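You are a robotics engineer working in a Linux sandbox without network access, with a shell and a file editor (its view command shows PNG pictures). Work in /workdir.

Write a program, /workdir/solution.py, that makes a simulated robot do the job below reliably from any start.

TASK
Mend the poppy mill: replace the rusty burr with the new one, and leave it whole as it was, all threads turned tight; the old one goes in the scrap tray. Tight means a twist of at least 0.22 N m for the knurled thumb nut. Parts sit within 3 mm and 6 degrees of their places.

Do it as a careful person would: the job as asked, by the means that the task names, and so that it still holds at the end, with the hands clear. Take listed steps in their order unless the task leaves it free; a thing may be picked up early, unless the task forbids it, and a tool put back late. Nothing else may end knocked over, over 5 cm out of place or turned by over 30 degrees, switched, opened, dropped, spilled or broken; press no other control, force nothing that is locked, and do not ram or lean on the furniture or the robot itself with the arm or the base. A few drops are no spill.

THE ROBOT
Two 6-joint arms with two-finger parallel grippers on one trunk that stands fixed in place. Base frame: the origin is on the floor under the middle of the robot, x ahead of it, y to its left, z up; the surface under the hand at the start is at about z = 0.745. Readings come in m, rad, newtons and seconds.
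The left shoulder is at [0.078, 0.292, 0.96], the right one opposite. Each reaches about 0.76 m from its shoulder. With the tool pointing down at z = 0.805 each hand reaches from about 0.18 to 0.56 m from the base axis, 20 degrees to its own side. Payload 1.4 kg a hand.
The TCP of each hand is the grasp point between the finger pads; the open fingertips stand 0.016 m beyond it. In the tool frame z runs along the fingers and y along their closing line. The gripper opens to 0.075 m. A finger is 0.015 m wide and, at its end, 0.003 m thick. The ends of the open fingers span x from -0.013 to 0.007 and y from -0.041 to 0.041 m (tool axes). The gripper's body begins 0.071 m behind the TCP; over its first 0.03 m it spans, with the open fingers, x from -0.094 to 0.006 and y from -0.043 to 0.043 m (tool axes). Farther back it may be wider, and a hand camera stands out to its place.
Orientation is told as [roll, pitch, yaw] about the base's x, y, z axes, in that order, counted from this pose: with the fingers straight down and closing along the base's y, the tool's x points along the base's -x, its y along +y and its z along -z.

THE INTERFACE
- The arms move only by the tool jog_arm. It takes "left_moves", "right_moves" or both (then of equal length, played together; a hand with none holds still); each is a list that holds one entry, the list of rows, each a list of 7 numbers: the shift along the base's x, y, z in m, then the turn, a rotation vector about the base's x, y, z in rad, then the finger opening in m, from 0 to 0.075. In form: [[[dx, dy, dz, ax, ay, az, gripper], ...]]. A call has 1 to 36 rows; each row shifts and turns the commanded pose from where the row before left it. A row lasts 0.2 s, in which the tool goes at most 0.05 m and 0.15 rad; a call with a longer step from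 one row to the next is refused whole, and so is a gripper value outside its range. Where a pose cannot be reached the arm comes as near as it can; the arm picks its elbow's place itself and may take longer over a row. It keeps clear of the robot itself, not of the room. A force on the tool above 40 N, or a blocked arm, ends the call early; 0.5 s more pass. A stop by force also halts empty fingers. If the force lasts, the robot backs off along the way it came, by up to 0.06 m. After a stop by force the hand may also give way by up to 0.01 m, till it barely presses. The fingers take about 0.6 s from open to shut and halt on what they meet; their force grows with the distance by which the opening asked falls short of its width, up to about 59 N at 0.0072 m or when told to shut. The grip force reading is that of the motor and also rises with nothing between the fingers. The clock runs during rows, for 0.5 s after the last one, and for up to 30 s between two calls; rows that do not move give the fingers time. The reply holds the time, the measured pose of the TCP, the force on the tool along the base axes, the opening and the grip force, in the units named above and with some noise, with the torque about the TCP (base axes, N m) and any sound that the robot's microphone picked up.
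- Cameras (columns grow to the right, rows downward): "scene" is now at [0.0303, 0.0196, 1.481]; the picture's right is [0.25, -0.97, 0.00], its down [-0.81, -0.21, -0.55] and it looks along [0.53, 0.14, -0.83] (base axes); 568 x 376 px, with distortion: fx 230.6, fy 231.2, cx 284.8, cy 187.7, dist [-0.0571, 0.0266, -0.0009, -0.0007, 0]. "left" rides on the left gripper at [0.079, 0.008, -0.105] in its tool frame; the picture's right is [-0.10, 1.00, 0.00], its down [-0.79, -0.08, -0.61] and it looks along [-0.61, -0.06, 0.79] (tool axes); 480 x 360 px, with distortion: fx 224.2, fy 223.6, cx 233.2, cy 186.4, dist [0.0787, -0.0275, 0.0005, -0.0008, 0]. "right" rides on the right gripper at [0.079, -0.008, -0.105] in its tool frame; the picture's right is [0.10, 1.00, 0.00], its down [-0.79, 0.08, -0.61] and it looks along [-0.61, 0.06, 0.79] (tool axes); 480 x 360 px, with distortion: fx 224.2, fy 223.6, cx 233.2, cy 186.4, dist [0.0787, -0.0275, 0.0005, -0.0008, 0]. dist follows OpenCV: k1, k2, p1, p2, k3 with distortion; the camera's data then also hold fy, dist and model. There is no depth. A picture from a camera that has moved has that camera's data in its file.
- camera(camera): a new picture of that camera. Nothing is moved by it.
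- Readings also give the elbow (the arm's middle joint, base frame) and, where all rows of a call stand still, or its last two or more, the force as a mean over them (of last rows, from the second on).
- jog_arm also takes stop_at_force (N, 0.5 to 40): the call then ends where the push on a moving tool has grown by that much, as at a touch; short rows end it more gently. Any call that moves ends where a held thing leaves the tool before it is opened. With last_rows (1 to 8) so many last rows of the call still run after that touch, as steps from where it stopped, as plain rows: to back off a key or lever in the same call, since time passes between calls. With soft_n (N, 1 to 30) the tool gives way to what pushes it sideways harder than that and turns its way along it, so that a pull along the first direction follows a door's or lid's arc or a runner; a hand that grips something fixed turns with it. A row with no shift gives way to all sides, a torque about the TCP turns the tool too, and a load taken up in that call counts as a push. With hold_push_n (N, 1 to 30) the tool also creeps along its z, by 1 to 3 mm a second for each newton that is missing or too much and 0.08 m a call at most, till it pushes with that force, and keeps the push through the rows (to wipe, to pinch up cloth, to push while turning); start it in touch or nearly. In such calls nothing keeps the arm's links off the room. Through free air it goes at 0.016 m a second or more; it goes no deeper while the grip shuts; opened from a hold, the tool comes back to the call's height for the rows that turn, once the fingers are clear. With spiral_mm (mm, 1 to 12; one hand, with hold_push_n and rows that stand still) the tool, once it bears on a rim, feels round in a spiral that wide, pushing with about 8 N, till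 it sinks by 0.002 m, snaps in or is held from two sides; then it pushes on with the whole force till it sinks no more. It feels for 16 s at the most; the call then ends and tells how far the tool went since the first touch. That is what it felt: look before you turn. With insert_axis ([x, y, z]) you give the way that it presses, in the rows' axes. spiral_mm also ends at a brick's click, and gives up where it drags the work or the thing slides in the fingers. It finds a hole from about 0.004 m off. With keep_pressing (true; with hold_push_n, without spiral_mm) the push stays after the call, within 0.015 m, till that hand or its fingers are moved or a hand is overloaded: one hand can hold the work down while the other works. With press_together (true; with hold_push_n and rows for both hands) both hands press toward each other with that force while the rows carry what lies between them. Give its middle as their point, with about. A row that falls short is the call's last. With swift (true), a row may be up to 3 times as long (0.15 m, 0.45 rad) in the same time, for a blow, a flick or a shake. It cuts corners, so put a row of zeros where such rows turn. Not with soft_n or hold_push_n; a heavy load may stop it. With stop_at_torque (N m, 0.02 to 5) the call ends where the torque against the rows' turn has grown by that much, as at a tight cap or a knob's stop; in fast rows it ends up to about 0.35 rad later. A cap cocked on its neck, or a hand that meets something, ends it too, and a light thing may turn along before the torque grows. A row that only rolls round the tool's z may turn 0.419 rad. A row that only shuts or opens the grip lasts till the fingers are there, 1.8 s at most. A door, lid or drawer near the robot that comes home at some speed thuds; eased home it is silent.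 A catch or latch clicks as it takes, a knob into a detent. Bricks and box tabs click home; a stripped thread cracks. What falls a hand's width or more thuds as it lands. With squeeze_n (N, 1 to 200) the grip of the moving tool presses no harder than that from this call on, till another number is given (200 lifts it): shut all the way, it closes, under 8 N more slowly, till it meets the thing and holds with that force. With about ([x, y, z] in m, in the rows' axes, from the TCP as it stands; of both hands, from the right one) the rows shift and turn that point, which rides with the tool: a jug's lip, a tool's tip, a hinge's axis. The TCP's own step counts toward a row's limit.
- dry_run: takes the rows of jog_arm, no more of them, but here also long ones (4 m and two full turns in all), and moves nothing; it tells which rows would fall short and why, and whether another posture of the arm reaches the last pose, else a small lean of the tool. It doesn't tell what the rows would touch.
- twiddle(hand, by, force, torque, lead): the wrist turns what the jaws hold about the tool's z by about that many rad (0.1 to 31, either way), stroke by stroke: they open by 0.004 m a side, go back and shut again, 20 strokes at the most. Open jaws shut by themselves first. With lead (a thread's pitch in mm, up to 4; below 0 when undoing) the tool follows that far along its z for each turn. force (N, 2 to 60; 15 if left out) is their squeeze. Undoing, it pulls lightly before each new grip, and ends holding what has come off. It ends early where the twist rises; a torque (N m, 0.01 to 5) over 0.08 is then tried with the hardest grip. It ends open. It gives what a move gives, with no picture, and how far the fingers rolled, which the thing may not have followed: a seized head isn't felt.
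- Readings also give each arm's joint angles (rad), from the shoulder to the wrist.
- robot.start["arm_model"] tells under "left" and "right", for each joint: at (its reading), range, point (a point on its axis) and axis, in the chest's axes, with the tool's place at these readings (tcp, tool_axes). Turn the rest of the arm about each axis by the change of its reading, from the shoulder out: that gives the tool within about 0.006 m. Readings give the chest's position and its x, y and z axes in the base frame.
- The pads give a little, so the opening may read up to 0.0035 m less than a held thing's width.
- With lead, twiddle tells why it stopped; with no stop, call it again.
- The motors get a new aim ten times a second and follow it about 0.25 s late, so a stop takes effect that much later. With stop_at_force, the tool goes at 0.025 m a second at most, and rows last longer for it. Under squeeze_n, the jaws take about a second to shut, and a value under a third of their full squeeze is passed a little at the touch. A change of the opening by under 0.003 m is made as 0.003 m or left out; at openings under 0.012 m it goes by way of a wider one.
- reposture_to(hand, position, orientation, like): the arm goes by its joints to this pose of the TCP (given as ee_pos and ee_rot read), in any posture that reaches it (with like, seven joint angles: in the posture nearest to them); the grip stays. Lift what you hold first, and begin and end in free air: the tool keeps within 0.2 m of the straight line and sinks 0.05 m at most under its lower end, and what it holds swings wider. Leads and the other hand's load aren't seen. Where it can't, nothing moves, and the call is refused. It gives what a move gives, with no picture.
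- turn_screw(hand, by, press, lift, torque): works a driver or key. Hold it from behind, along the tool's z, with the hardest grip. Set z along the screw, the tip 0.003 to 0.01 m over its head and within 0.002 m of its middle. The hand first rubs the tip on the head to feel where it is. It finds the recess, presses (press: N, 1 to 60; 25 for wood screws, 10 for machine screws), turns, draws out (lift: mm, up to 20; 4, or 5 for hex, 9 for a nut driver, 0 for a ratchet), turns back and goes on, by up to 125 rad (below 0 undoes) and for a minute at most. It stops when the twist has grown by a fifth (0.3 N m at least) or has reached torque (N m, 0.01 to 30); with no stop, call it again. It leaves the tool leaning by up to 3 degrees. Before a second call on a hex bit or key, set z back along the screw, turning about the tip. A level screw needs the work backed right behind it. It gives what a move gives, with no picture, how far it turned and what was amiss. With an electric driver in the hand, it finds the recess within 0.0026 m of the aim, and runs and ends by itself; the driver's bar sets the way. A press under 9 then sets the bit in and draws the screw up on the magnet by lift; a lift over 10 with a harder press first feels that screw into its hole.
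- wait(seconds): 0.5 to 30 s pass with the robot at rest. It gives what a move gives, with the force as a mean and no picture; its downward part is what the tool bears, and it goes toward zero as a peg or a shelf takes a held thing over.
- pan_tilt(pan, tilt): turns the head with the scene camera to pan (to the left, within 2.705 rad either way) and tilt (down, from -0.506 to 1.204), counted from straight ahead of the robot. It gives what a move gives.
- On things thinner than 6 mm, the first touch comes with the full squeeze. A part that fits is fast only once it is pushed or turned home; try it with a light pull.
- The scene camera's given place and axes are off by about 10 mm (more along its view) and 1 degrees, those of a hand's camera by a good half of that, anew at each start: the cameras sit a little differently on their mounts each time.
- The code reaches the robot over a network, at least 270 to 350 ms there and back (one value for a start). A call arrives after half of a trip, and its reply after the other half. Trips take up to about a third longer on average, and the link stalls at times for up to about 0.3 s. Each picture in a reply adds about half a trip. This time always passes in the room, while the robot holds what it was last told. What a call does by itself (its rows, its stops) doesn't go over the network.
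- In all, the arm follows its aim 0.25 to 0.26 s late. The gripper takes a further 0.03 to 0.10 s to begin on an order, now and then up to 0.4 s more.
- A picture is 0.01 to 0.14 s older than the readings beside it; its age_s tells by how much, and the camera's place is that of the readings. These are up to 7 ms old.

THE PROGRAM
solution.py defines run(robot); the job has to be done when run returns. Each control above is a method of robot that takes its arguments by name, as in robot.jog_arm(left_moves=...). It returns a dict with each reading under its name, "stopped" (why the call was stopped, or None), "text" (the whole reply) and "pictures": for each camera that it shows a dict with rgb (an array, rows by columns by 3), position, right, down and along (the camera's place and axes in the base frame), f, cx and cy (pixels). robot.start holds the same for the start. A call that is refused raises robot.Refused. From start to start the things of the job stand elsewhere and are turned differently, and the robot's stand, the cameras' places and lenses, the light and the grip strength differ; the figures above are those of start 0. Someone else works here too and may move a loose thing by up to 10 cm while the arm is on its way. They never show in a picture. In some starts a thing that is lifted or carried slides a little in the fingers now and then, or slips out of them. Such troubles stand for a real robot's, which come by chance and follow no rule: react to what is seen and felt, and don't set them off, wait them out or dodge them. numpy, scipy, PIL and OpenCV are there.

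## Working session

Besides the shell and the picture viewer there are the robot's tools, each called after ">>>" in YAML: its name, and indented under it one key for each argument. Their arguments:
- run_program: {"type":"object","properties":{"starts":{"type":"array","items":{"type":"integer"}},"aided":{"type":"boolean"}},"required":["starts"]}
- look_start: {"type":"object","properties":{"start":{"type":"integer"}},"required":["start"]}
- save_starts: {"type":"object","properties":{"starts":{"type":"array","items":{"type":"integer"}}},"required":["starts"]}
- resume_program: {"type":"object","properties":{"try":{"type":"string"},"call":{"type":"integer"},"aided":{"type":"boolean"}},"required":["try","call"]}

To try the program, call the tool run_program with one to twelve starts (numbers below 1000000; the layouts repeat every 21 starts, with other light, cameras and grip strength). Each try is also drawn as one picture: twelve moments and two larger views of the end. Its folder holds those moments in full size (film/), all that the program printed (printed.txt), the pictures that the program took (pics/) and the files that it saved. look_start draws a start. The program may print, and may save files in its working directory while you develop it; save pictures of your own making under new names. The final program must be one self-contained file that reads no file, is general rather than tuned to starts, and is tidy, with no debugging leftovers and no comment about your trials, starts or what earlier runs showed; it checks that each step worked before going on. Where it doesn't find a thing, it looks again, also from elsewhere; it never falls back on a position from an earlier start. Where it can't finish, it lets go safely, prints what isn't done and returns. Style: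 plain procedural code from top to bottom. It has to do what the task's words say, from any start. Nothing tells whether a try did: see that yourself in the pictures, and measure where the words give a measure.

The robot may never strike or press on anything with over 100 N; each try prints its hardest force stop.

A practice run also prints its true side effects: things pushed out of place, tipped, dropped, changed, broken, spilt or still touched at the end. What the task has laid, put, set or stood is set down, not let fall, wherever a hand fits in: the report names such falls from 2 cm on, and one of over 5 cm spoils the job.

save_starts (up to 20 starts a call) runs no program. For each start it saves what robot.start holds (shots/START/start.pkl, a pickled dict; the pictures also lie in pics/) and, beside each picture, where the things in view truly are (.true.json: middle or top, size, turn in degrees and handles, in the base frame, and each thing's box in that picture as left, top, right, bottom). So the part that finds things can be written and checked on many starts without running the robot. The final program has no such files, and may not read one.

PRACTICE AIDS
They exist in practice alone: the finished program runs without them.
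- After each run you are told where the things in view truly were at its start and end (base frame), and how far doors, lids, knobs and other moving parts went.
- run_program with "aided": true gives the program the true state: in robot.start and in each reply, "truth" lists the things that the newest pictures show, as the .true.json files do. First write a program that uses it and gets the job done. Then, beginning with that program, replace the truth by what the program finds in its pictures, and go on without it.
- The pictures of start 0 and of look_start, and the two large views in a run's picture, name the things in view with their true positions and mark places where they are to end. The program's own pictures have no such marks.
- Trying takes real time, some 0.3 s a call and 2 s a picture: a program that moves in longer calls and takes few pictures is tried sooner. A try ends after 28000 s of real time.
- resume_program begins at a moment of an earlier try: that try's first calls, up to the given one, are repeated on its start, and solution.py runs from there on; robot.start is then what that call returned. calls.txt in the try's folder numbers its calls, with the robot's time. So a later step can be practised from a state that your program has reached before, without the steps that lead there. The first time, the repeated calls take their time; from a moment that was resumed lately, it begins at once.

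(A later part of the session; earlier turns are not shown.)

```bash
cd /workdir; awk '$1>=122' runs/060_start3/log.txt | grep -vE "creep|nudge" | cut -c1-190 | head -150
```

```text
122 258 fingers 0.0 p=[-103.5 79. 9.4] yaw=98 w=21.4
123 260 fingers 0.046 p=[-103.5 78.8 9.6] yaw=98 w=46.2
124 261 drive p=[-99.7 79.2 40.9] yaw=98 w=46.2 miss [3.8 0.5 1.2] 
124 261 > find_on_table left collar
125 261 table True share=0.79 n=70 d=[-0.3 -3.8 0.6][0.1 -0. 0.2] sweep=0.99 | collar [-104.1 77.3 6.] yaw=10.7 ERR=[-0.1 1.3 -0.] true -105,0
125 261 === step 4
125 261 > take_off hopper
125 261 > pull_off hopper
125 261 > grip_on_mill hopper
126 269 drive p=[-3.7 -0.2 118.4] yaw=-114 w=75.0 miss [-3.7 -0.2 -4.6] 
127 269 mill True share=0.86 n=211 d=[1.4 -0.9 -0.3][-0.1 -0.1 0.1] sweep=0.73 | 
128 271 drive p=[-0.5 0. 93.3] yaw=-114 w=75.0 miss [-0.5 0. 0.3] 
129 273 fingers 0.042 p=[-0.5 -0.1 93.9] yaw=-114 w=54.2
129 273 grasp True w=54.2
129 273 > loosen hopper
130 274 drive push -4 p=[-1.2 1.6 104.7] yaw=-114 w=55.8 miss [1.1 1.5 6.3] z=78.8 F=-5.0
131 275 !! stopped in row 1 (left hand): the held thing left the tool; the commanded pose is now the measured one
132 277 EXC Trouble('the hopper slipped out of the fingers')
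132 277 EXC Trouble('the hopper slipped out of the fingers')
132 PRINT Trouble: the hopper slipped out of the fingers.
132 277 > recover 
132 277 > empty_hand left
133 278 fingers 0.062 p=[6.4 -0.3 121.6] yaw=-114 w=62.0
134 283 drive p=[-258.7 229. 223.] yaw=34 w=75.0 miss [3.8 -0.3 3.] 
135 288 > empty_hand right
136 290 fingers 0.075 p=[-261.2 -710.1 219.9] yaw=-34 w=75.0
137 291 drive p=[-262.6 -710.4 219.8] yaw=-35 w=75.0 miss [-0.1 0.3 -0.2] 
138 296 > find_mill
139 299 drive p=[-113. 35.2 216.9] yaw=-8 w=75.0 miss [-2.5 -0.2 -3.1] 
139 299 > find_on_table left mill
140 299 mill True share=0.70 n=213 d=[-0.4 0.5 -0.4][0.1 0.2 0.] sweep=0.81 | 
141 303 drive p=[-16.3 -10.1 218.4] yaw=97 w=75.0 miss [-0.6 0.9 -1.6] 
141 303 > find_on_table left mill
142 303 mill True share=0.70 n=203 d=[-0.6 0.8 -0.][-0.5 -0.3 0.] sweep=0.90 | 
142 303 > find_on_axle hopper
142 303 on axle lost hopper [4.5 1.5 115.5] yaw=-113.6 ERR=[3.5 1.5 23.5] true -113,0
142 303 > find_fallen hopper
143 307 drive p=[-110.7 41. 210.3] yaw=-7 w=75.0 miss [-0.6 0.5 0.3] 
144 307 tipped False tilt 0 hopper [5.1 1.6 23.5] yaw=-113.6 ERR=[4.1 1.6 -68.5] true -113,0
144 307 table False sweep=0.36 | hopper [5.1 1.6 23.5] yaw=-113.6 ERR=[4.1 1.6 -68.5] true -113,0
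145 311 drive p=[-71.1 -92.7 209.2] yaw=62 w=75.0 miss [-0.2 0.6 -0.8] 
146 311 tipped False tilt 0 hopper [5.1 1.6 23.5] yaw=-113.6 ERR=[4.1 1.6 -68.5] true -113,0
146 311 table False sweep=0.49 | hopper [5.1 1.6 23.5] yaw=-113.6 ERR=[4.1 1.6 -68.5] true -113,0
147 318 drive p=[2. 122.3 210.6] yaw=-77 w=75.0 miss [-0.2 -0.9 0.6] 
148 318 tipped False tilt 0 hopper [5.1 1.6 23.5] yaw=-113.6 ERR=[4.1 1.6 -68.5] true -113,0
148 318 table False sweep=0.36 | hopper [5.1 1.6 23.5] yaw=-113.6 ERR=[4.1 1.6 -68.5] true -113,0
149 324 drive p=[-78.6 53. 208.3] yaw=-5 w=75.0 miss [0.7 -0.1 -1.7] 
150 324 tipped False tilt 0 hopper [37.5 19.3 23.5] yaw=-113.6 ERR=[36.5 19.3 -68.5] true -113,0
150 324 table True share=0.89 n=18 d=[182.2 -168.4 0.1][-0. -0. 0.] sweep=0.55 | hopper [219.7 -149. 23.5] yaw=-113.6 ERR=[218.7 -149. -68.5] true -113,0
151 331 drive p=[-263.5 228.8 222.8] yaw=34 w=75.0 miss [-1. -0.5 2.8] 
151 331 > take_off hopper
151 331 === step 5
151 331 > take_off runner
151 331 > pull_off runner
151 331 > grip_on_mill runner
152 334 drive p=[-2.1 -1.2 95.9] yaw=87 w=75.0 miss [-2.1 -1.2 -2.1] 
153 334 mill True share=0.61 n=187 d=[0.4 -1.7 0.1][-0.2 0.3 0.1] sweep=0.63 | 
153 334 yaw 0.2540155053138733 runner [0. 0. 64.] yaw=-139.1 ERR=[-1. 0. -0.] true -114,0
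154 337 drive p=[-0.7 1.2 67.8] yaw=87 w=75.0 miss [-0.7 1.2 -0.2] 
155 338 fingers 0.0 p=[-0.5 1.8 68.4] yaw=88 w=53.3
155 338 grasp True w=53.3
155 338 > loosen runner
156 340 drive push -4 p=[-1.8 2.3 70.2] yaw=88 w=53.3 miss [-0.7 0.3 -4.2] z=55.7 F=-9.7
157 342 drive push -8 p=[-0.2 1.3 78.8] yaw=88 w=53.3 miss [-0.2 -0.5 2.4] z=64.4 F=-10.5
158 345 drive p=[-1.6 2.7 158.6] yaw=87 w=53.3 miss [-1.7 0.9 -16.8] z=144.2 
159 346 drive push -3 p=[-1. 2. 166.3] yaw=87 w=53.3 miss [-1.1 0.2 -9.1] z=151.9 F=-9.6
160 348 drive push -7 p=[5.7 0.7 178.2] yaw=87 w=53.3 miss [5.6 -1.1 2.7] z=163.7 F=-4.9
161 348 held False share=0.52 n=48 d=[-0.2 9.4 -3.5][7.4 -0.3 0.2] hold [-3.2 -0. 14.2] lean -19.8
161 348 mill True share=0.76 n=74 d=[0.4 0.3 -1.8][0.1 -0. -0.] sweep=0.74 | runner [7.8 -3.9 176.7] yaw=-139.3 tilt=[-1.5 1.3] ERR=[-0.2 -0.9 0.7] true -114,2
161 348 > park runner [384. 257. 0.]
161 348 > set_down left [320. 340. 0.] 1.811
162 352 drive p=[-187.9 106.1 19.7] yaw=103 w=53.0 miss [-5. 5. -6.7] z=5.2 
163 353 drive push 2.5 p=[-183.3 101.3 15.8] yaw=104 w=53.0 miss [-1. 0.2 1.7] z=1.3 F=4.9
164 355 drive push 7 p=[-183.5 101.8 15.7] yaw=104 w=53.0 miss [-0.3 0.5 -0.1] z=1.2 F=2.5
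165 355 spy runner [-183.1 100. 11.2] yaw=-122.7 tilt=[-0. -0.1] ERR=[-1.1 0. 1.2] true -101,1 mill yaw -114.0
166 356 fingers 0.0 p=[-183.6 101.5 16.2] yaw=104 w=53.0
167 357 fingers 0.075 p=[-183.6 101.7 16.3] yaw=104 w=75.0
168 359 drive p=[-181.4 102.6 47.5] yaw=104 w=75.0 miss [2.2 1. 1.2] 
168 359 > find_on_table left runner
169 359 table False sweep=0.48 | runner [-183.1 100.1 10.] yaw=-122.7 ERR=[-1.1 0.1 -0.] true -101,0
170 363 drive p=[-226.7 116.7 210.6] yaw=9 w=75.0 miss [-1.2 -0.9 0.6] 
171 363 table False sweep=0.46 | runner [-183.1 100.1 10.] yaw=-122.7 ERR=[-1.1 0.1 -0.] true -101,0
172 366 drive p=[-238. 18.1 212.1] yaw=69 w=75.0 miss [0.7 -1.3 2.1] 
173 366 table False sweep=0.52 | runner [-183.1 100.1 10.] yaw=-122.7 ERR=[-1.1 0.1 -0.] true -101,0
174 371 drive p=[-225.7 187.3 208.6] yaw=-51 w=75.0 miss [-0.6 -1.2 -1.4] 
175 371 table False sweep=0.47 | runner [-183.1 100.1 10.] yaw=-122.7 ERR=[-1.1 0.1 -0.] true -101,0
175 371 EXC Trouble('the runner cannot be found')
175 371 EXC Trouble('the runner cannot be found')
175 371 EXC Trouble('the runner cannot be found')
175 371 EXC Trouble('the runner cannot be found')
175 PRINT Trouble: the runner cannot be found.
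175 371 > recover 
175 371 > empty_hand left
176 373 fingers 0.075 p=[-225.3 187. 208.8] yaw=-51 w=75.0
177 375 drive p=[-261.9 228.5 219.1] yaw=34 w=75.0 miss [0.6 -0.8 -0.9] 
178 381 > empty_hand right
179 382 fingers 0.075 p=[-263.7 -711.1 220.7] yaw=-35 w=75.0
180 383 drive p=[-261.6 -710.2 217.7] yaw=-34 w=75.0 miss [0.9 0.5 -2.3] 
181 388 > find_mill
182 391 drive p=[-109.3 36.6 222.5] yaw=-7 w=75.0 miss [1.3 1.2 2.5] 
182 391 > find_on_table left mill
183 391 mill True share=0.83 n=236 d=[-0.2 0.4 -0.3][0.1 0.1 -0.] sweep=0.96 | 
184 395 drive p=[-16.8 -9.4 221.2] yaw=97 w=75.0 miss [-1.1 1.6 1.2] 
184 395 > find_on_table left mill
185 395 mill True share=0.90 n=229 d=[-0.5 0.8 -0.2][0.1 0.1 0.] sweep=0.95 | 
185 395 > find_fallen runner
186 399 drive p=[-225.8 117.8 211.5] yaw=9 w=75.0 miss [-0.2 0.2 1.5] 
187 399 table False sweep=0.40 | runner [-183.1 100.1 10.] yaw=-122.7 ERR=[-1.1 0.1 -0.] true -101,0
188 402 drive p=[-228.1 -10.2 210.7] yaw=79 w=75.0 miss [1.3 2.1 0.7] 
189 402 table False share=0.46 n=92 d=[7.2 22.3 4.4][0.2 -0. -0.] sweep=0.57 | runner [-183.1 100.1 10.] yaw=-122.7 ERR=[-1.1 0.1 -0.] true -101,0
190 407 drive p=[-219.5 214.7 209.1] yaw=-61 w=75.0 miss [0.3 -1.2 -0.8] 
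191 407 table False sweep=0.46 | runner [-183.1 100.1 10.] yaw=-122.7 ERR=[-1.1 0.1 -0.] true -101,0
192 410 drive p=[-227.1 44.5 210.6] yaw=-10 w=75.0 miss [0.2 0.1 0.6] 
193 410 table False sweep=0.53 | runner [-222.5 19.3 10.] yaw=-122.7 ERR=[-40.5 -80.7 -0.] true -101,0
194 413 drive p=[-289.1 237.5 210.4] yaw=44 w=75.0 miss [-0.1 -1.4 0.4] 
195 413 table False share=0.46 n=91 d=[60.7 -172.2 4.9][-0. -0.2 0.1] sweep=0.55 | runner [-222.5 269.3 10.] yaw=-122.7 ERR=[-40.5 169.3 -0.] true -101,0
196 417 drive p=[-77.8 52.2 208.5] yaw=-5 w=75.0 miss [1.5 -0.8 -1.5] 
197 417 table False share=0.54 n=92 d=[218.2 37.4 2.4][-0. -0.1 0.] sweep=0.85 | runner [37.5 19.3 10.] yaw=-122.7 ERR=[219.5 -80.7 -0.] true -101,0
198 420 drive p=[-80.9 244.6 212.3] yaw=24 w=75.0 miss [0.4 1.2 2.3] 
199 420 table True share=0.65 n=92 d=[217. -222.9 0.8][-0. 0. 0.] sweep=0.69 | runner [254.5 46.5 10.] yaw=-122.7 ERR=[436.5 -53.5 -0.] true -101,0
200 423 drive p=[-262. 228.7 220.6] yaw=34 w=75.0 miss [0.5 -0.6 0.6] 
200 423 > take_off runner
End before step 6
```

View /workdir/runs/060_start3/film.png

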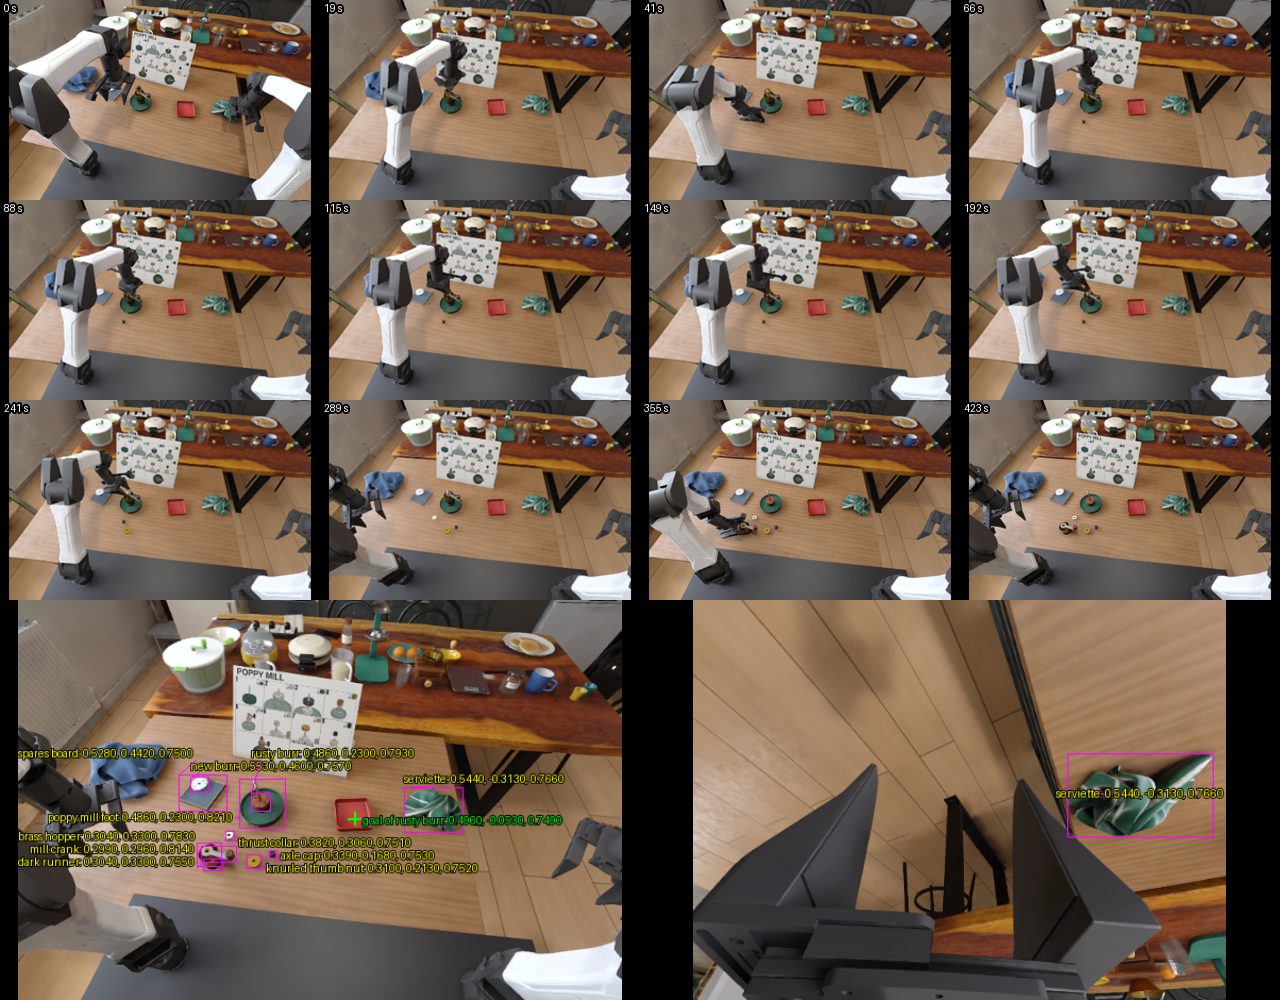

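```bash
cd /workdir; cat replay.py; ls runs/060_start3 | head -30; cat > t_3.py <<'E'
import dev,sys,numpy as np,cv2
sol=dev.load(); W=sol.world
rec=dev.records('runs/060_start3'); r=dev.Robot(None,rec,0)
orig=sol.find_mill
def fm():
    views=orig(); part=W.hopper
    doubt=np.diag(np.repeat([1.5e-3,0.002],3)**2)
    for k,view in enumerate(views):
        for z in (part.seat,part.seat+.006):
            t=sol.altered(part,p=W.foot.p+z*sol.UP,R=np.eye(3),extras=[])
            t2=sol.altered(part,p=W.foot.p+z*sol.UP)
            print(k,z,sol.fit(view,t,doubt)[0],sol.fit(view,t2,doubt)[0],sol.measure_yaw(view,t2,np.pi),np.degrees(sol.yaw_of(t2.R)))
        cv2.imwrite(f'v{k}.png',view.rgb[::-1,::-1,::-1])
    raise dev.End('x')
sol.find_mill=fm
dev.play(sol,r,open('/dev/null','w'),keep=False)
E
OMP_NUM_THREADS=1 python t_3.py; python mont.py m.png 2 1.3 v0.png v1.png; grep -h "on axle" runs/0*/log.txt | cut -c1-120 | head -40
```

```text
import sys,os,shutil,dev
def replay(run,at=None,draw=None,out=None,data=None,own=False,patch=None):
    folder=dev.folder(run); sol=dev.load(open(folder+'/sol.py').read() if own else None); old=dev.records(folder); n0=old[0][1].get('n0',0); at=n0 if at is None else at
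    r=dev.Robot(None,old[at-n0:],at)
    if draw: shutil.rmtree(draw,ignore_errors=True); os.makedirs(draw)
    if patch: patch(sol,r)
    dev.play(sol,r,open(out or '/tmp/replay.txt','w'),at and f'{folder}/state_{at}.pkl',keep=False,draw=draw,data=data); return sol
if __name__=='__main__': replay(sys.argv[1],int(sys.argv[2]) if len(sys.argv)>2 and sys.argv[2].isdigit() else None,'/workdir/d',own='own' in sys.argv)
calls.txt
film
film.png
log.txt
pics
printed.txt
rec.pkl
sol.py
solution.py
state_0.pkl
state_107.pkl
state_125.pkl
state_15.pkl
state_151.pkl
state_200.pkl
state_30.pkl
92 Trouble: the nut slipped out of the fingers.
0 0.068 0.6153846153846154 0.5631067961165048 0.33903584975700873 -113.8175148583714
0 0.07400000000000001 0.5384615384615384 0.4854368932038835 0.3648242850403686 -123.19746382808178
1 0.068 0.8018867924528302 0.6161616161616161 0.47889632709098584 -113.88022885166049
1 0.07400000000000001 0.8301886792452831 0.8484848484848485 0.45305617895993316 -113.83965196005258
End x
152 305 on axle True runner [0. 0. 70.] yaw=-84.4 ERR=[0. -1. 6.] true -78,0
170 337 on axle True runner [0. 0. 70.] yaw=-80.1 ERR=[0. 0. 6.] true -70,0
178 343 on axle True runner [0. 0. 70.] yaw=-88.6 ERR=[0. 0. 6.] true -82,0
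150 308 on axle True runner [0. 0. 70.] yaw=-84.7 ERR=[1. 0. 6.] true -78,0
150 315 on axle True nut [0. 0. 142.5] yaw=-0.3 ERR=[0. 0. 0.5] true 21,0
107 237 on axle None collar [0. 0. 128.] yaw=-1.4 ERR=[0. 0. 5.] true -95,3
44 228 on axle mill nut [0. 0. 142.5] yaw=-0.0
142 303 on axle lost hopper [4.5 1.5 115.5] yaw=-113.6 ERR=[3.5 1.5 23.5] true -113,0[ WARN:0@9.543] global loadsave.cpp:1063 imwrite_ Unsupported depth image for selected encoder is fallbacked to CV_8U.
```

View /workdir/m.png

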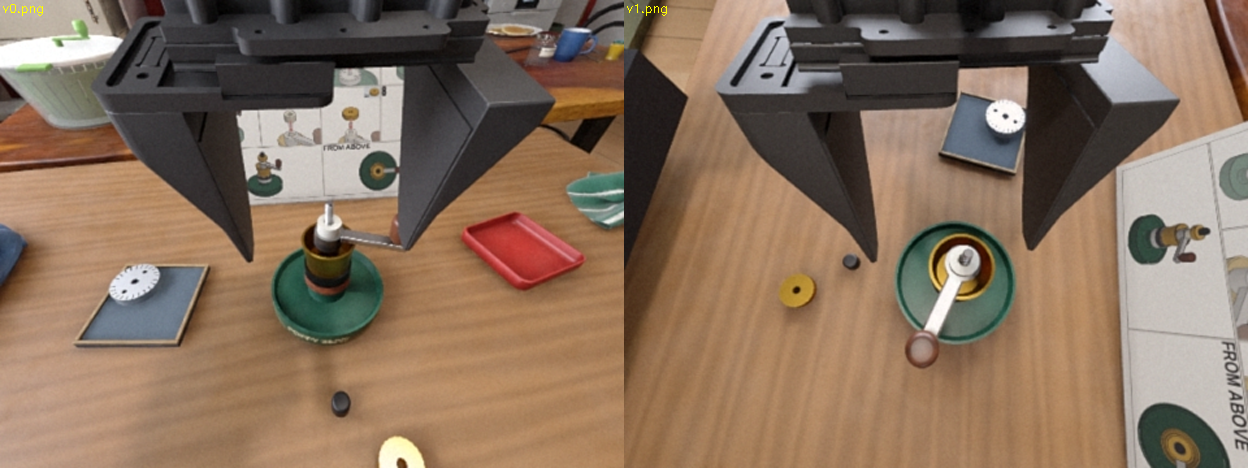

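```bash
cd /workdir; cat > e2.py <<'E'
from ed import *
func('felt_on_axle','')
func('find_on_axle','''def find_on_axle(part):
    """A lost part may have slid down the axle. It hardly shows there, so the fingers feel for it,
    stopping short of the bare axle."""
    arm, seat, R = world.left, loose_seat(part), attitude(*mill_attitude(part))
    travel(arm, above_seat(part), R)
    sight(arm, look(arm), world.foot)
    arm.opening = opening_for(part)
    go_exactly(arm, world.foot.p + (seat + part.grip) * UP, R, 2 * MM, step=0.015)
    set_fingers(arm, part.width - 0.009)
    if arm.width > part.width - 0.006:
        part.place, part.p, part.R = "mill", world.foot.p + seat * UP, turn(yaw_of(part.R) * UP)
        world.stack.append(part)
    set_fingers(arm, opening_for(part))
''')
rep('find_on_axle(views[0], part)','find_on_axle(part)')
rep('np.mgrid[0.28:0.56:0.26, -0.24:0.54:0.25, 0:1]','np.mgrid[0.27:0.42:0.14, -0.24:0.54:0.25, 0:1]')
rep('''    """Look at the mill afresh, as it may have been moved or turned. Gives a slanted view and one from above."""''','''    """Look at the mill afresh, as it may have been moved or turned. Gives the views."""''')
E
python e2.py; sed -i 's/wrap("find_on_axle",lambda o,view,part:/wrap("find_on_axle",lambda o,part:/' hooks.py; grep -n "is_small\|PIN\b" src/*.py; ./go.sh "resume=('060_start3',125),spy=True,until=6"
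```

```text
src/a_base.py:60:PIN = 0.006
src/d_steps.py:521:    arm, above = world.left, world.foot.p + (seat + PIN + 0.008) * UP
src/d_steps.py:534:    arm, above = world.left, world.foot.p + (seat + PIN + 0.008) * UP
src/d_steps.py:539:        if height < on_pins - 0.6 * PIN:
src/d_steps.py:664:def is_small(part):
src/d_steps.py:766:            if is_small(part) and part.place == "table":
```

>>> resume_program:
  try: "060_start3"
  call: 125
  aided: true

```text
start 3: the program ran to its end; ended at 395 s after 62 calls; force stops 0; side effects: none; picture: runs/061_start3/film.png
truly, at the start (base frame, m): poppy mill foot middle [0.486, 0.23, 0.821], turned -114.0 degrees; new burr middle [0.553, 0.46, 0.757], turned 147.0 degrees; dark runner middle [0.486, 0.23, 0.809], turned -114.0 degrees; brass hopper middle [0.486, 0.23, 0.837], turned -114.0 degrees; mill crank middle [0.473, 0.199, 0.868], turned -114.0 degrees; thrust collar middle [0.486, 0.23, 0.867], turned -114.0 degrees; knurled thumb nut middle [0.486, 0.23, 0.88], turned -114.0 degrees; axle cap middle [0.486, 0.23, 0.896], turned -114.0 degrees; rusty burr middle [0.486, 0.23, 0.793], turned -114.0 degrees; scrap top [0.496, -0.053, 0.749], turned -81.0 degrees; serviette middle [0.544, -0.313, 0.766], its own corners [[0.512, -0.291, 0.746], [0.521, -0.397, 0.746], [0.634, -0.313, 0.757], [0.534, -0.216, 0.746]], 22% lying open; scrap tray middle [0.496, -0.053, 0.756], turned -81.0 degrees; spares board middle [0.528, 0.442, 0.75], turned -105.0 degrees
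truly, at the end (base frame, m): poppy mill foot middle [0.486, 0.23, 0.821], turned -114.0 degrees; new burr middle [0.553, 0.46, 0.757], turned 147.0 degrees; dark runner middle [0.429, -0.01, 0.755], turned -34.0 degrees; brass hopper middle [0.304, 0.367, 0.769], turned 32.0 degrees; mill crank middle [0.333, 0.385, 0.8], turned 32.0 degrees; thrust collar middle [0.382, 0.306, 0.751], turned -105.0 degrees; knurled thumb nut middle [0.31, 0.213, 0.752], turned -22.0 degrees; axle cap middle [0.339, 0.168, 0.753], turned -99.0 degrees; rusty burr middle [0.487, 0.23, 0.793], turned -114.0 degrees; scrap top [0.507, -0.073, 0.749], turned -72.0 degrees; spares board middle [0.528, 0.442, 0.75], turned -105.0 degrees; serviette middle [0.544, -0.313, 0.766], its own corners [[0.512, -0.291, 0.746], [0.521, -0.397, 0.746], [0.634, -0.313, 0.757], [0.534, -0.216, 0.746]], 22% lying open
132 Trouble: the hopper slipped out of the fingers.
174 Trouble: the runner slipped out of the fingers.
End before step 6
calls 187 t 394.8 real 233
```

```bash
cd /workdir; grep -vE "creep|nudge" runs/061_start3/log.txt | cut -c1-170 | head -130; cat solution.py | head
```

```text
125 262 === step 4
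125 262 > take_off hopper
125 262 > pull_off hopper
125 262 > grip_on_mill hopper
126 269 drive p=[-2.3 -1.1 119.9] yaw=-114 w=75.0 miss [-2.3 -1.1 -3.1] 
127 269 mill True share=0.87 n=218 d=[1.2 -0.8 -1.1][-0.1 -0. 0.1] sweep=0.75 | 
128 272 drive p=[0.6 -0.7 93.6] yaw=-114 w=75.0 miss [0.6 -0.7 0.6] 
129 273 fingers 0.042 p=[-0.2 -0.6 94.1] yaw=-114 w=53.9
129 273 grasp True w=53.9
129 273 > loosen hopper
130 275 drive push -4 p=[-1.1 1.4 105.1] yaw=-114 w=55.5 miss [1.3 1.6 6.5] z=79.1 F=-5.7
131 276 !! stopped in row 1 (left hand): the held thing left the tool; the commanded pose is now the measured one
132 278 EXC Trouble('the hopper slipped out of the fingers')
132 278 EXC Trouble('the hopper slipped out of the fingers')
132 PRINT Trouble: the hopper slipped out of the fingers.
132 278 > recover 
132 278 > empty_hand left
133 279 fingers 0.062 p=[6.4 -0.2 121.5] yaw=-114 w=62.0
134 284 drive p=[-259. 228.4 221.6] yaw=34 w=75.0 miss [3.5 -0.9 1.6] 
135 289 > empty_hand right
136 290 fingers 0.075 p=[-261.3 -710. 219.9] yaw=-34 w=75.0
137 291 drive p=[-262.3 -710.7 219.9] yaw=-35 w=75.0 miss [0.2 -0. -0.1] 
138 297 > find_mill
139 299 drive p=[-110.2 34.4 216.9] yaw=-8 w=75.0 miss [0.4 -1. -3.1] 
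139 299 > find_on_table left mill
140 299 mill True share=0.71 n=213 d=[-0.5 0.3 -0.3][0. 0.3 0.1] sweep=0.80 | 
141 304 drive p=[-16.3 -11.2 220.] yaw=97 w=75.0 miss [-0.5 -0.2 -0.] 
141 304 > find_on_table left mill
142 304 mill True share=0.71 n=203 d=[-0.4 0.6 0.][-0.5 -0.3 0.] sweep=0.90 | 
142 304 > find_on_axle hopper
143 310 drive p=[-1.6 1. 146.5] yaw=-114 w=75.0 miss [-1.6 1. -0.5] 
144 310 mill True share=0.68 n=216 d=[0.1 -0.2 -1.][-0.2 0.2 0.1] sweep=0.77 | 
145 314 drive p=[1.3 -0.9 93.5] yaw=-114 w=75.0 miss [1.3 -0.9 0.5] 
146 315 fingers 0.048 p=[0.5 0.1 94.] yaw=-114 w=53.9
147 317 fingers 0.075 p=[0.5 0.4 94.2] yaw=-114 w=75.0
147 317 on axle mill hopper [0. 0. 91.5] yaw=-113.7
147 317 yaw 0.4078861294370709 hopper [0. 0. 91.5] yaw=-111.7
147 317 yaw 0.49331266213865843 hopper [0. 0. 91.5] yaw=-110.7
147 317 > take_off hopper
147 317 > pull_off hopper
147 317 > grip_on_mill hopper
148 319 drive p=[-1.7 -0.2 122.2] yaw=-111 w=75.0 miss [-1.7 -0.2 -0.8] 
149 319 mill True share=0.91 n=218 d=[0.1 -0.7 0.][-0.1 -0. 0.1] sweep=0.74 | 
150 322 drive p=[1. 1.4 93.6] yaw=-111 w=75.0 miss [1. 1.4 0.6] 
151 323 fingers 0.042 p=[0.7 1.2 94.4] yaw=-111 w=54.6
151 323 grasp True w=54.6
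151 323 > loosen hopper
152 325 drive push -4 p=[-0.4 2.4 103.3] yaw=-111 w=54.6 miss [1.3 0.8 4.4] z=76.9 F=-7.2
153 328 drive p=[3.3 1.5 187.1] yaw=-111 w=54.6 miss [2.8 0.2 -0.3] z=160.7 
154 328 held True share=0.76 n=104 d=[0.3 1.7 0.8][0.5 0. 0.] hold [0.4 -0.3 25.5] lean 0.5
154 328 mill True share=0.95 n=125 d=[-2.9 1.9 -1.8][0.2 0.2 -0.] sweep=0.97 | hopper [5.7 -0.1 186.1] yaw=-110.6 tilt=[-0.3 -0.] ERR=[0.7 0.9 0.1] true -114,0
154 328 > park hopper [384. 257. 0.]
154 328 > set_down left [320. 380. 0.] 0.560
155 334 drive p=[-183.6 142.9 36.7] yaw=32 w=53.9 miss [-1.1 3.3 -0.9] z=11.1 
156 335 drive push 2.5 p=[-180.8 138.5 25.7] yaw=32 w=53.9 miss [0.4 -1.4 0.1] z=0.2 F=2.8
157 336 drive push 7 p=[-180.9 138.9 25.9] yaw=32 w=53.9 miss [-0.1 0.4 0.2] z=0.4 F=0.4
158 336 spy hopper [-180.9 138.6 23.9] yaw=31.9 tilt=[-0.4 0.2] ERR=[1.1 0.6 -1.1] true 31,2 mill yaw -114.0
159 338 fingers 0.042 p=[-181. 138.9 26.] yaw=32 w=53.9
160 340 fingers 0.075 p=[-180.7 138.9 26.] yaw=32 w=75.0
161 341 drive p=[-178. 138.8 81.] yaw=32 w=75.0 miss [2.7 -0.1 2.] 
161 341 > find_on_table left hopper
162 341 table True share=0.82 n=117 d=[-1.6 0.1 -0.4][-0. 0.1 0.] sweep=0.76 | hopper [-181.9 138.8 23.5] yaw=31.9 ERR=[0.1 1.8 -0.5] true 32,0
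162 341 === step 5
162 341 > take_off runner
162 341 > pull_off runner
162 341 > grip_on_mill runner
163 346 drive p=[0.1 -1.5 95.6] yaw=87 w=75.0 miss [0.1 -1.5 -2.4] 
164 346 mill True share=0.86 n=189 d=[0.3 -1.7 -0.2][-0.2 0.3 0.1] sweep=0.93 | 
164 346 yaw 0.546646607418855 runner [0. 0. 64.] yaw=-114.9 ERR=[-1. 0. -0.] true -114,0
165 348 drive p=[1.5 0.7 69.3] yaw=87 w=75.0 miss [1.5 0.7 1.3] 
169 353 fingers 0.0 p=[0. 0.4 67.9] yaw=87 w=53.3
169 353 grasp True w=53.3
169 353 > loosen runner
170 354 drive push -4 p=[-0.7 -0.2 78.3] yaw=87 w=53.3 miss [0.4 -0.9 4.4] z=64.4 F=-6.2
171 357 drive p=[1.5 0.3 172.5] yaw=87 w=53.3 miss [1.5 -0.1 -2.3] z=158.6 
172 357 held True share=0.90 n=68 d=[0.2 0.4 1.][0. -0. -0.] hold [-4.4 -0.2 12.1] lean -20.1
172 357 mill True share=1.00 n=75 d=[-2.1 -0. -0.6][0.1 0.4 -0.] sweep=0.94 | runner [3.1 -0.7 170.1] yaw=-114.9 tilt=[-0.1 0.3] ERR=[-0.9 0.3 1.1] true -114,0
172 357 > park runner [384. 257. 0.]
172 357 > set_down left [320. 120. 0.] 1.053
173 361 !! stopped in row 6 (left hand): the held thing left the tool; the commanded pose is now the measured one
174 363 EXC Trouble('the runner slipped out of the fingers')
174 363 EXC Trouble('the runner slipped out of the fingers')
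174 363 EXC Trouble('the runner slipped out of the fingers')
174 PRINT Trouble: the runner slipped out of the fingers.
174 363 > recover 
174 363 > empty_hand left
175 364 fingers 0.062 p=[-154. -118.9 204.] yaw=64 w=61.7
176 368 drive p=[-263.6 227.8 220.4] yaw=34 w=74.7 miss [-1.1 -1.5 0.4] 
177 373 > empty_hand right
178 374 fingers 0.075 p=[-263.7 -711. 221.2] yaw=-35 w=75.0
179 375 drive p=[-262.6 -711.2 219.] yaw=-35 w=75.0 miss [-0.1 -0.5 -1.] 
180 380 > find_mill
181 383 drive p=[-110.6 32.3 220.] yaw=-8 w=74.7 miss [-0.1 -3.1 -0.] 
181 383 > find_on_table left mill
182 383 mill True share=0.81 n=238 d=[-0.3 0.4 0.1][0.1 0.3 0.1] sweep=0.96 | 
183 387 drive p=[-14.3 -10.1 221.1] yaw=97 w=74.7 miss [1.4 1. 1.2] 
183 387 > find_on_table left mill
184 387 mill True share=0.92 n=229 d=[-0.9 1.1 0.1][0.2 0.2 0.] sweep=0.94 | 
184 387 > find_fallen runner
185 391 drive p=[-242.5 -33.7 211.1] yaw=-31 w=74.7 miss [0.5 2. 1.1] 
186 391 table True share=0.64 n=56 d=[94.4 -123.3 -0.8][-0.1 -0. 0.] sweep=0.80 | runner [-59.9 -241.7 10.] yaw=-138.4 ERR=[-2.9 -1.7 -0.] true -34,166
187 395 drive p=[-259.3 229. 219.4] yaw=35 w=74.7 miss [3.2 -0.3 -0.6] 
187 395 > take_off runner
End before step 6
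import sys
sys.path.insert(0,'/workdir')
import dev

def run(robot):
    dev.run(robot,resume=('060_start3',125),spy=True,until=6)
```

View /workdir/runs/061_start3/film.png

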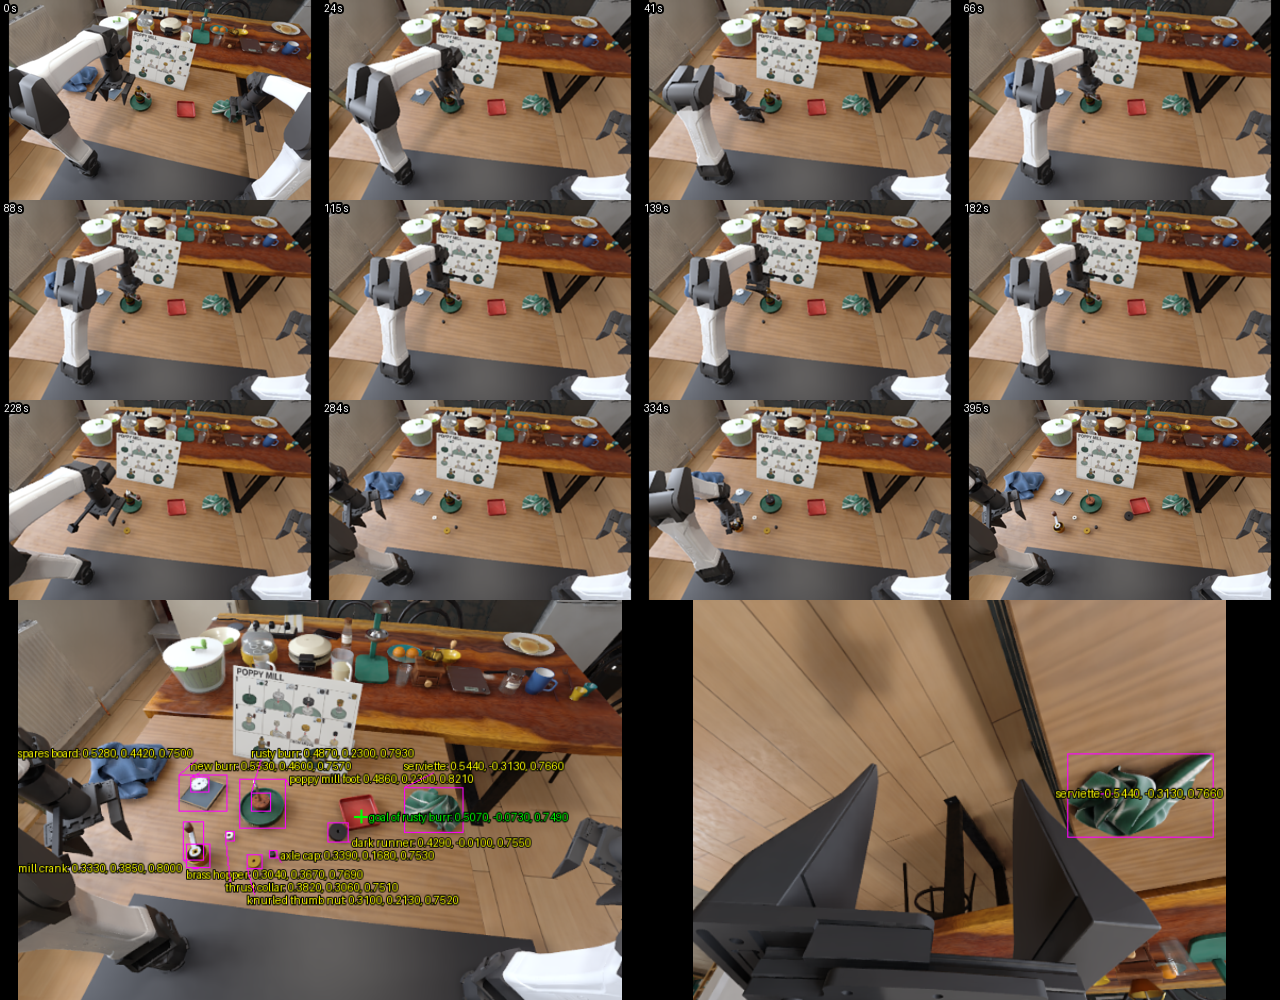

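```bash
cd /workdir; OMP_NUM_THREADS=1 timeout 500 python mock.py 0 1 | tail -15; python -c "import dev;open('solution.py','w').write(dev.source())"; cp solution.py versions/v4.py; python -m py_compile solution.py && awk 'length>130' solution.py | wc -l; wc -l solution.py
```

```text
5/0 mill [510. 140.] ok t=856 cpu=10 relays=['new'] rises=[16, 12, 20, 20, 20, 20]
      putting on the hopper: no room for turn 14
10/0 mill [488. 122.] ok t=871 cpu=10 relays=['new'] rises=[12, 12, 9, 20, 16, 20]
      putting on the hopper: not in view mill @ [224.   2.]
14/0 mill [497. 181.] ok t=830 cpu=7 relays=['new'] rises=[20, 20, 20, 20, 20, 20]
      putting on the new burr: hits mill @ 1 [533. 230. 163.]
16/0 mill [454. 111.] ok t=829 cpu=7 relays=['new', 'hop'] rises=[20, 20, 20, 20, 20, 20]
      putting on the hopper: no room for turn 14
20 of 20
1
1915 solution.py
```

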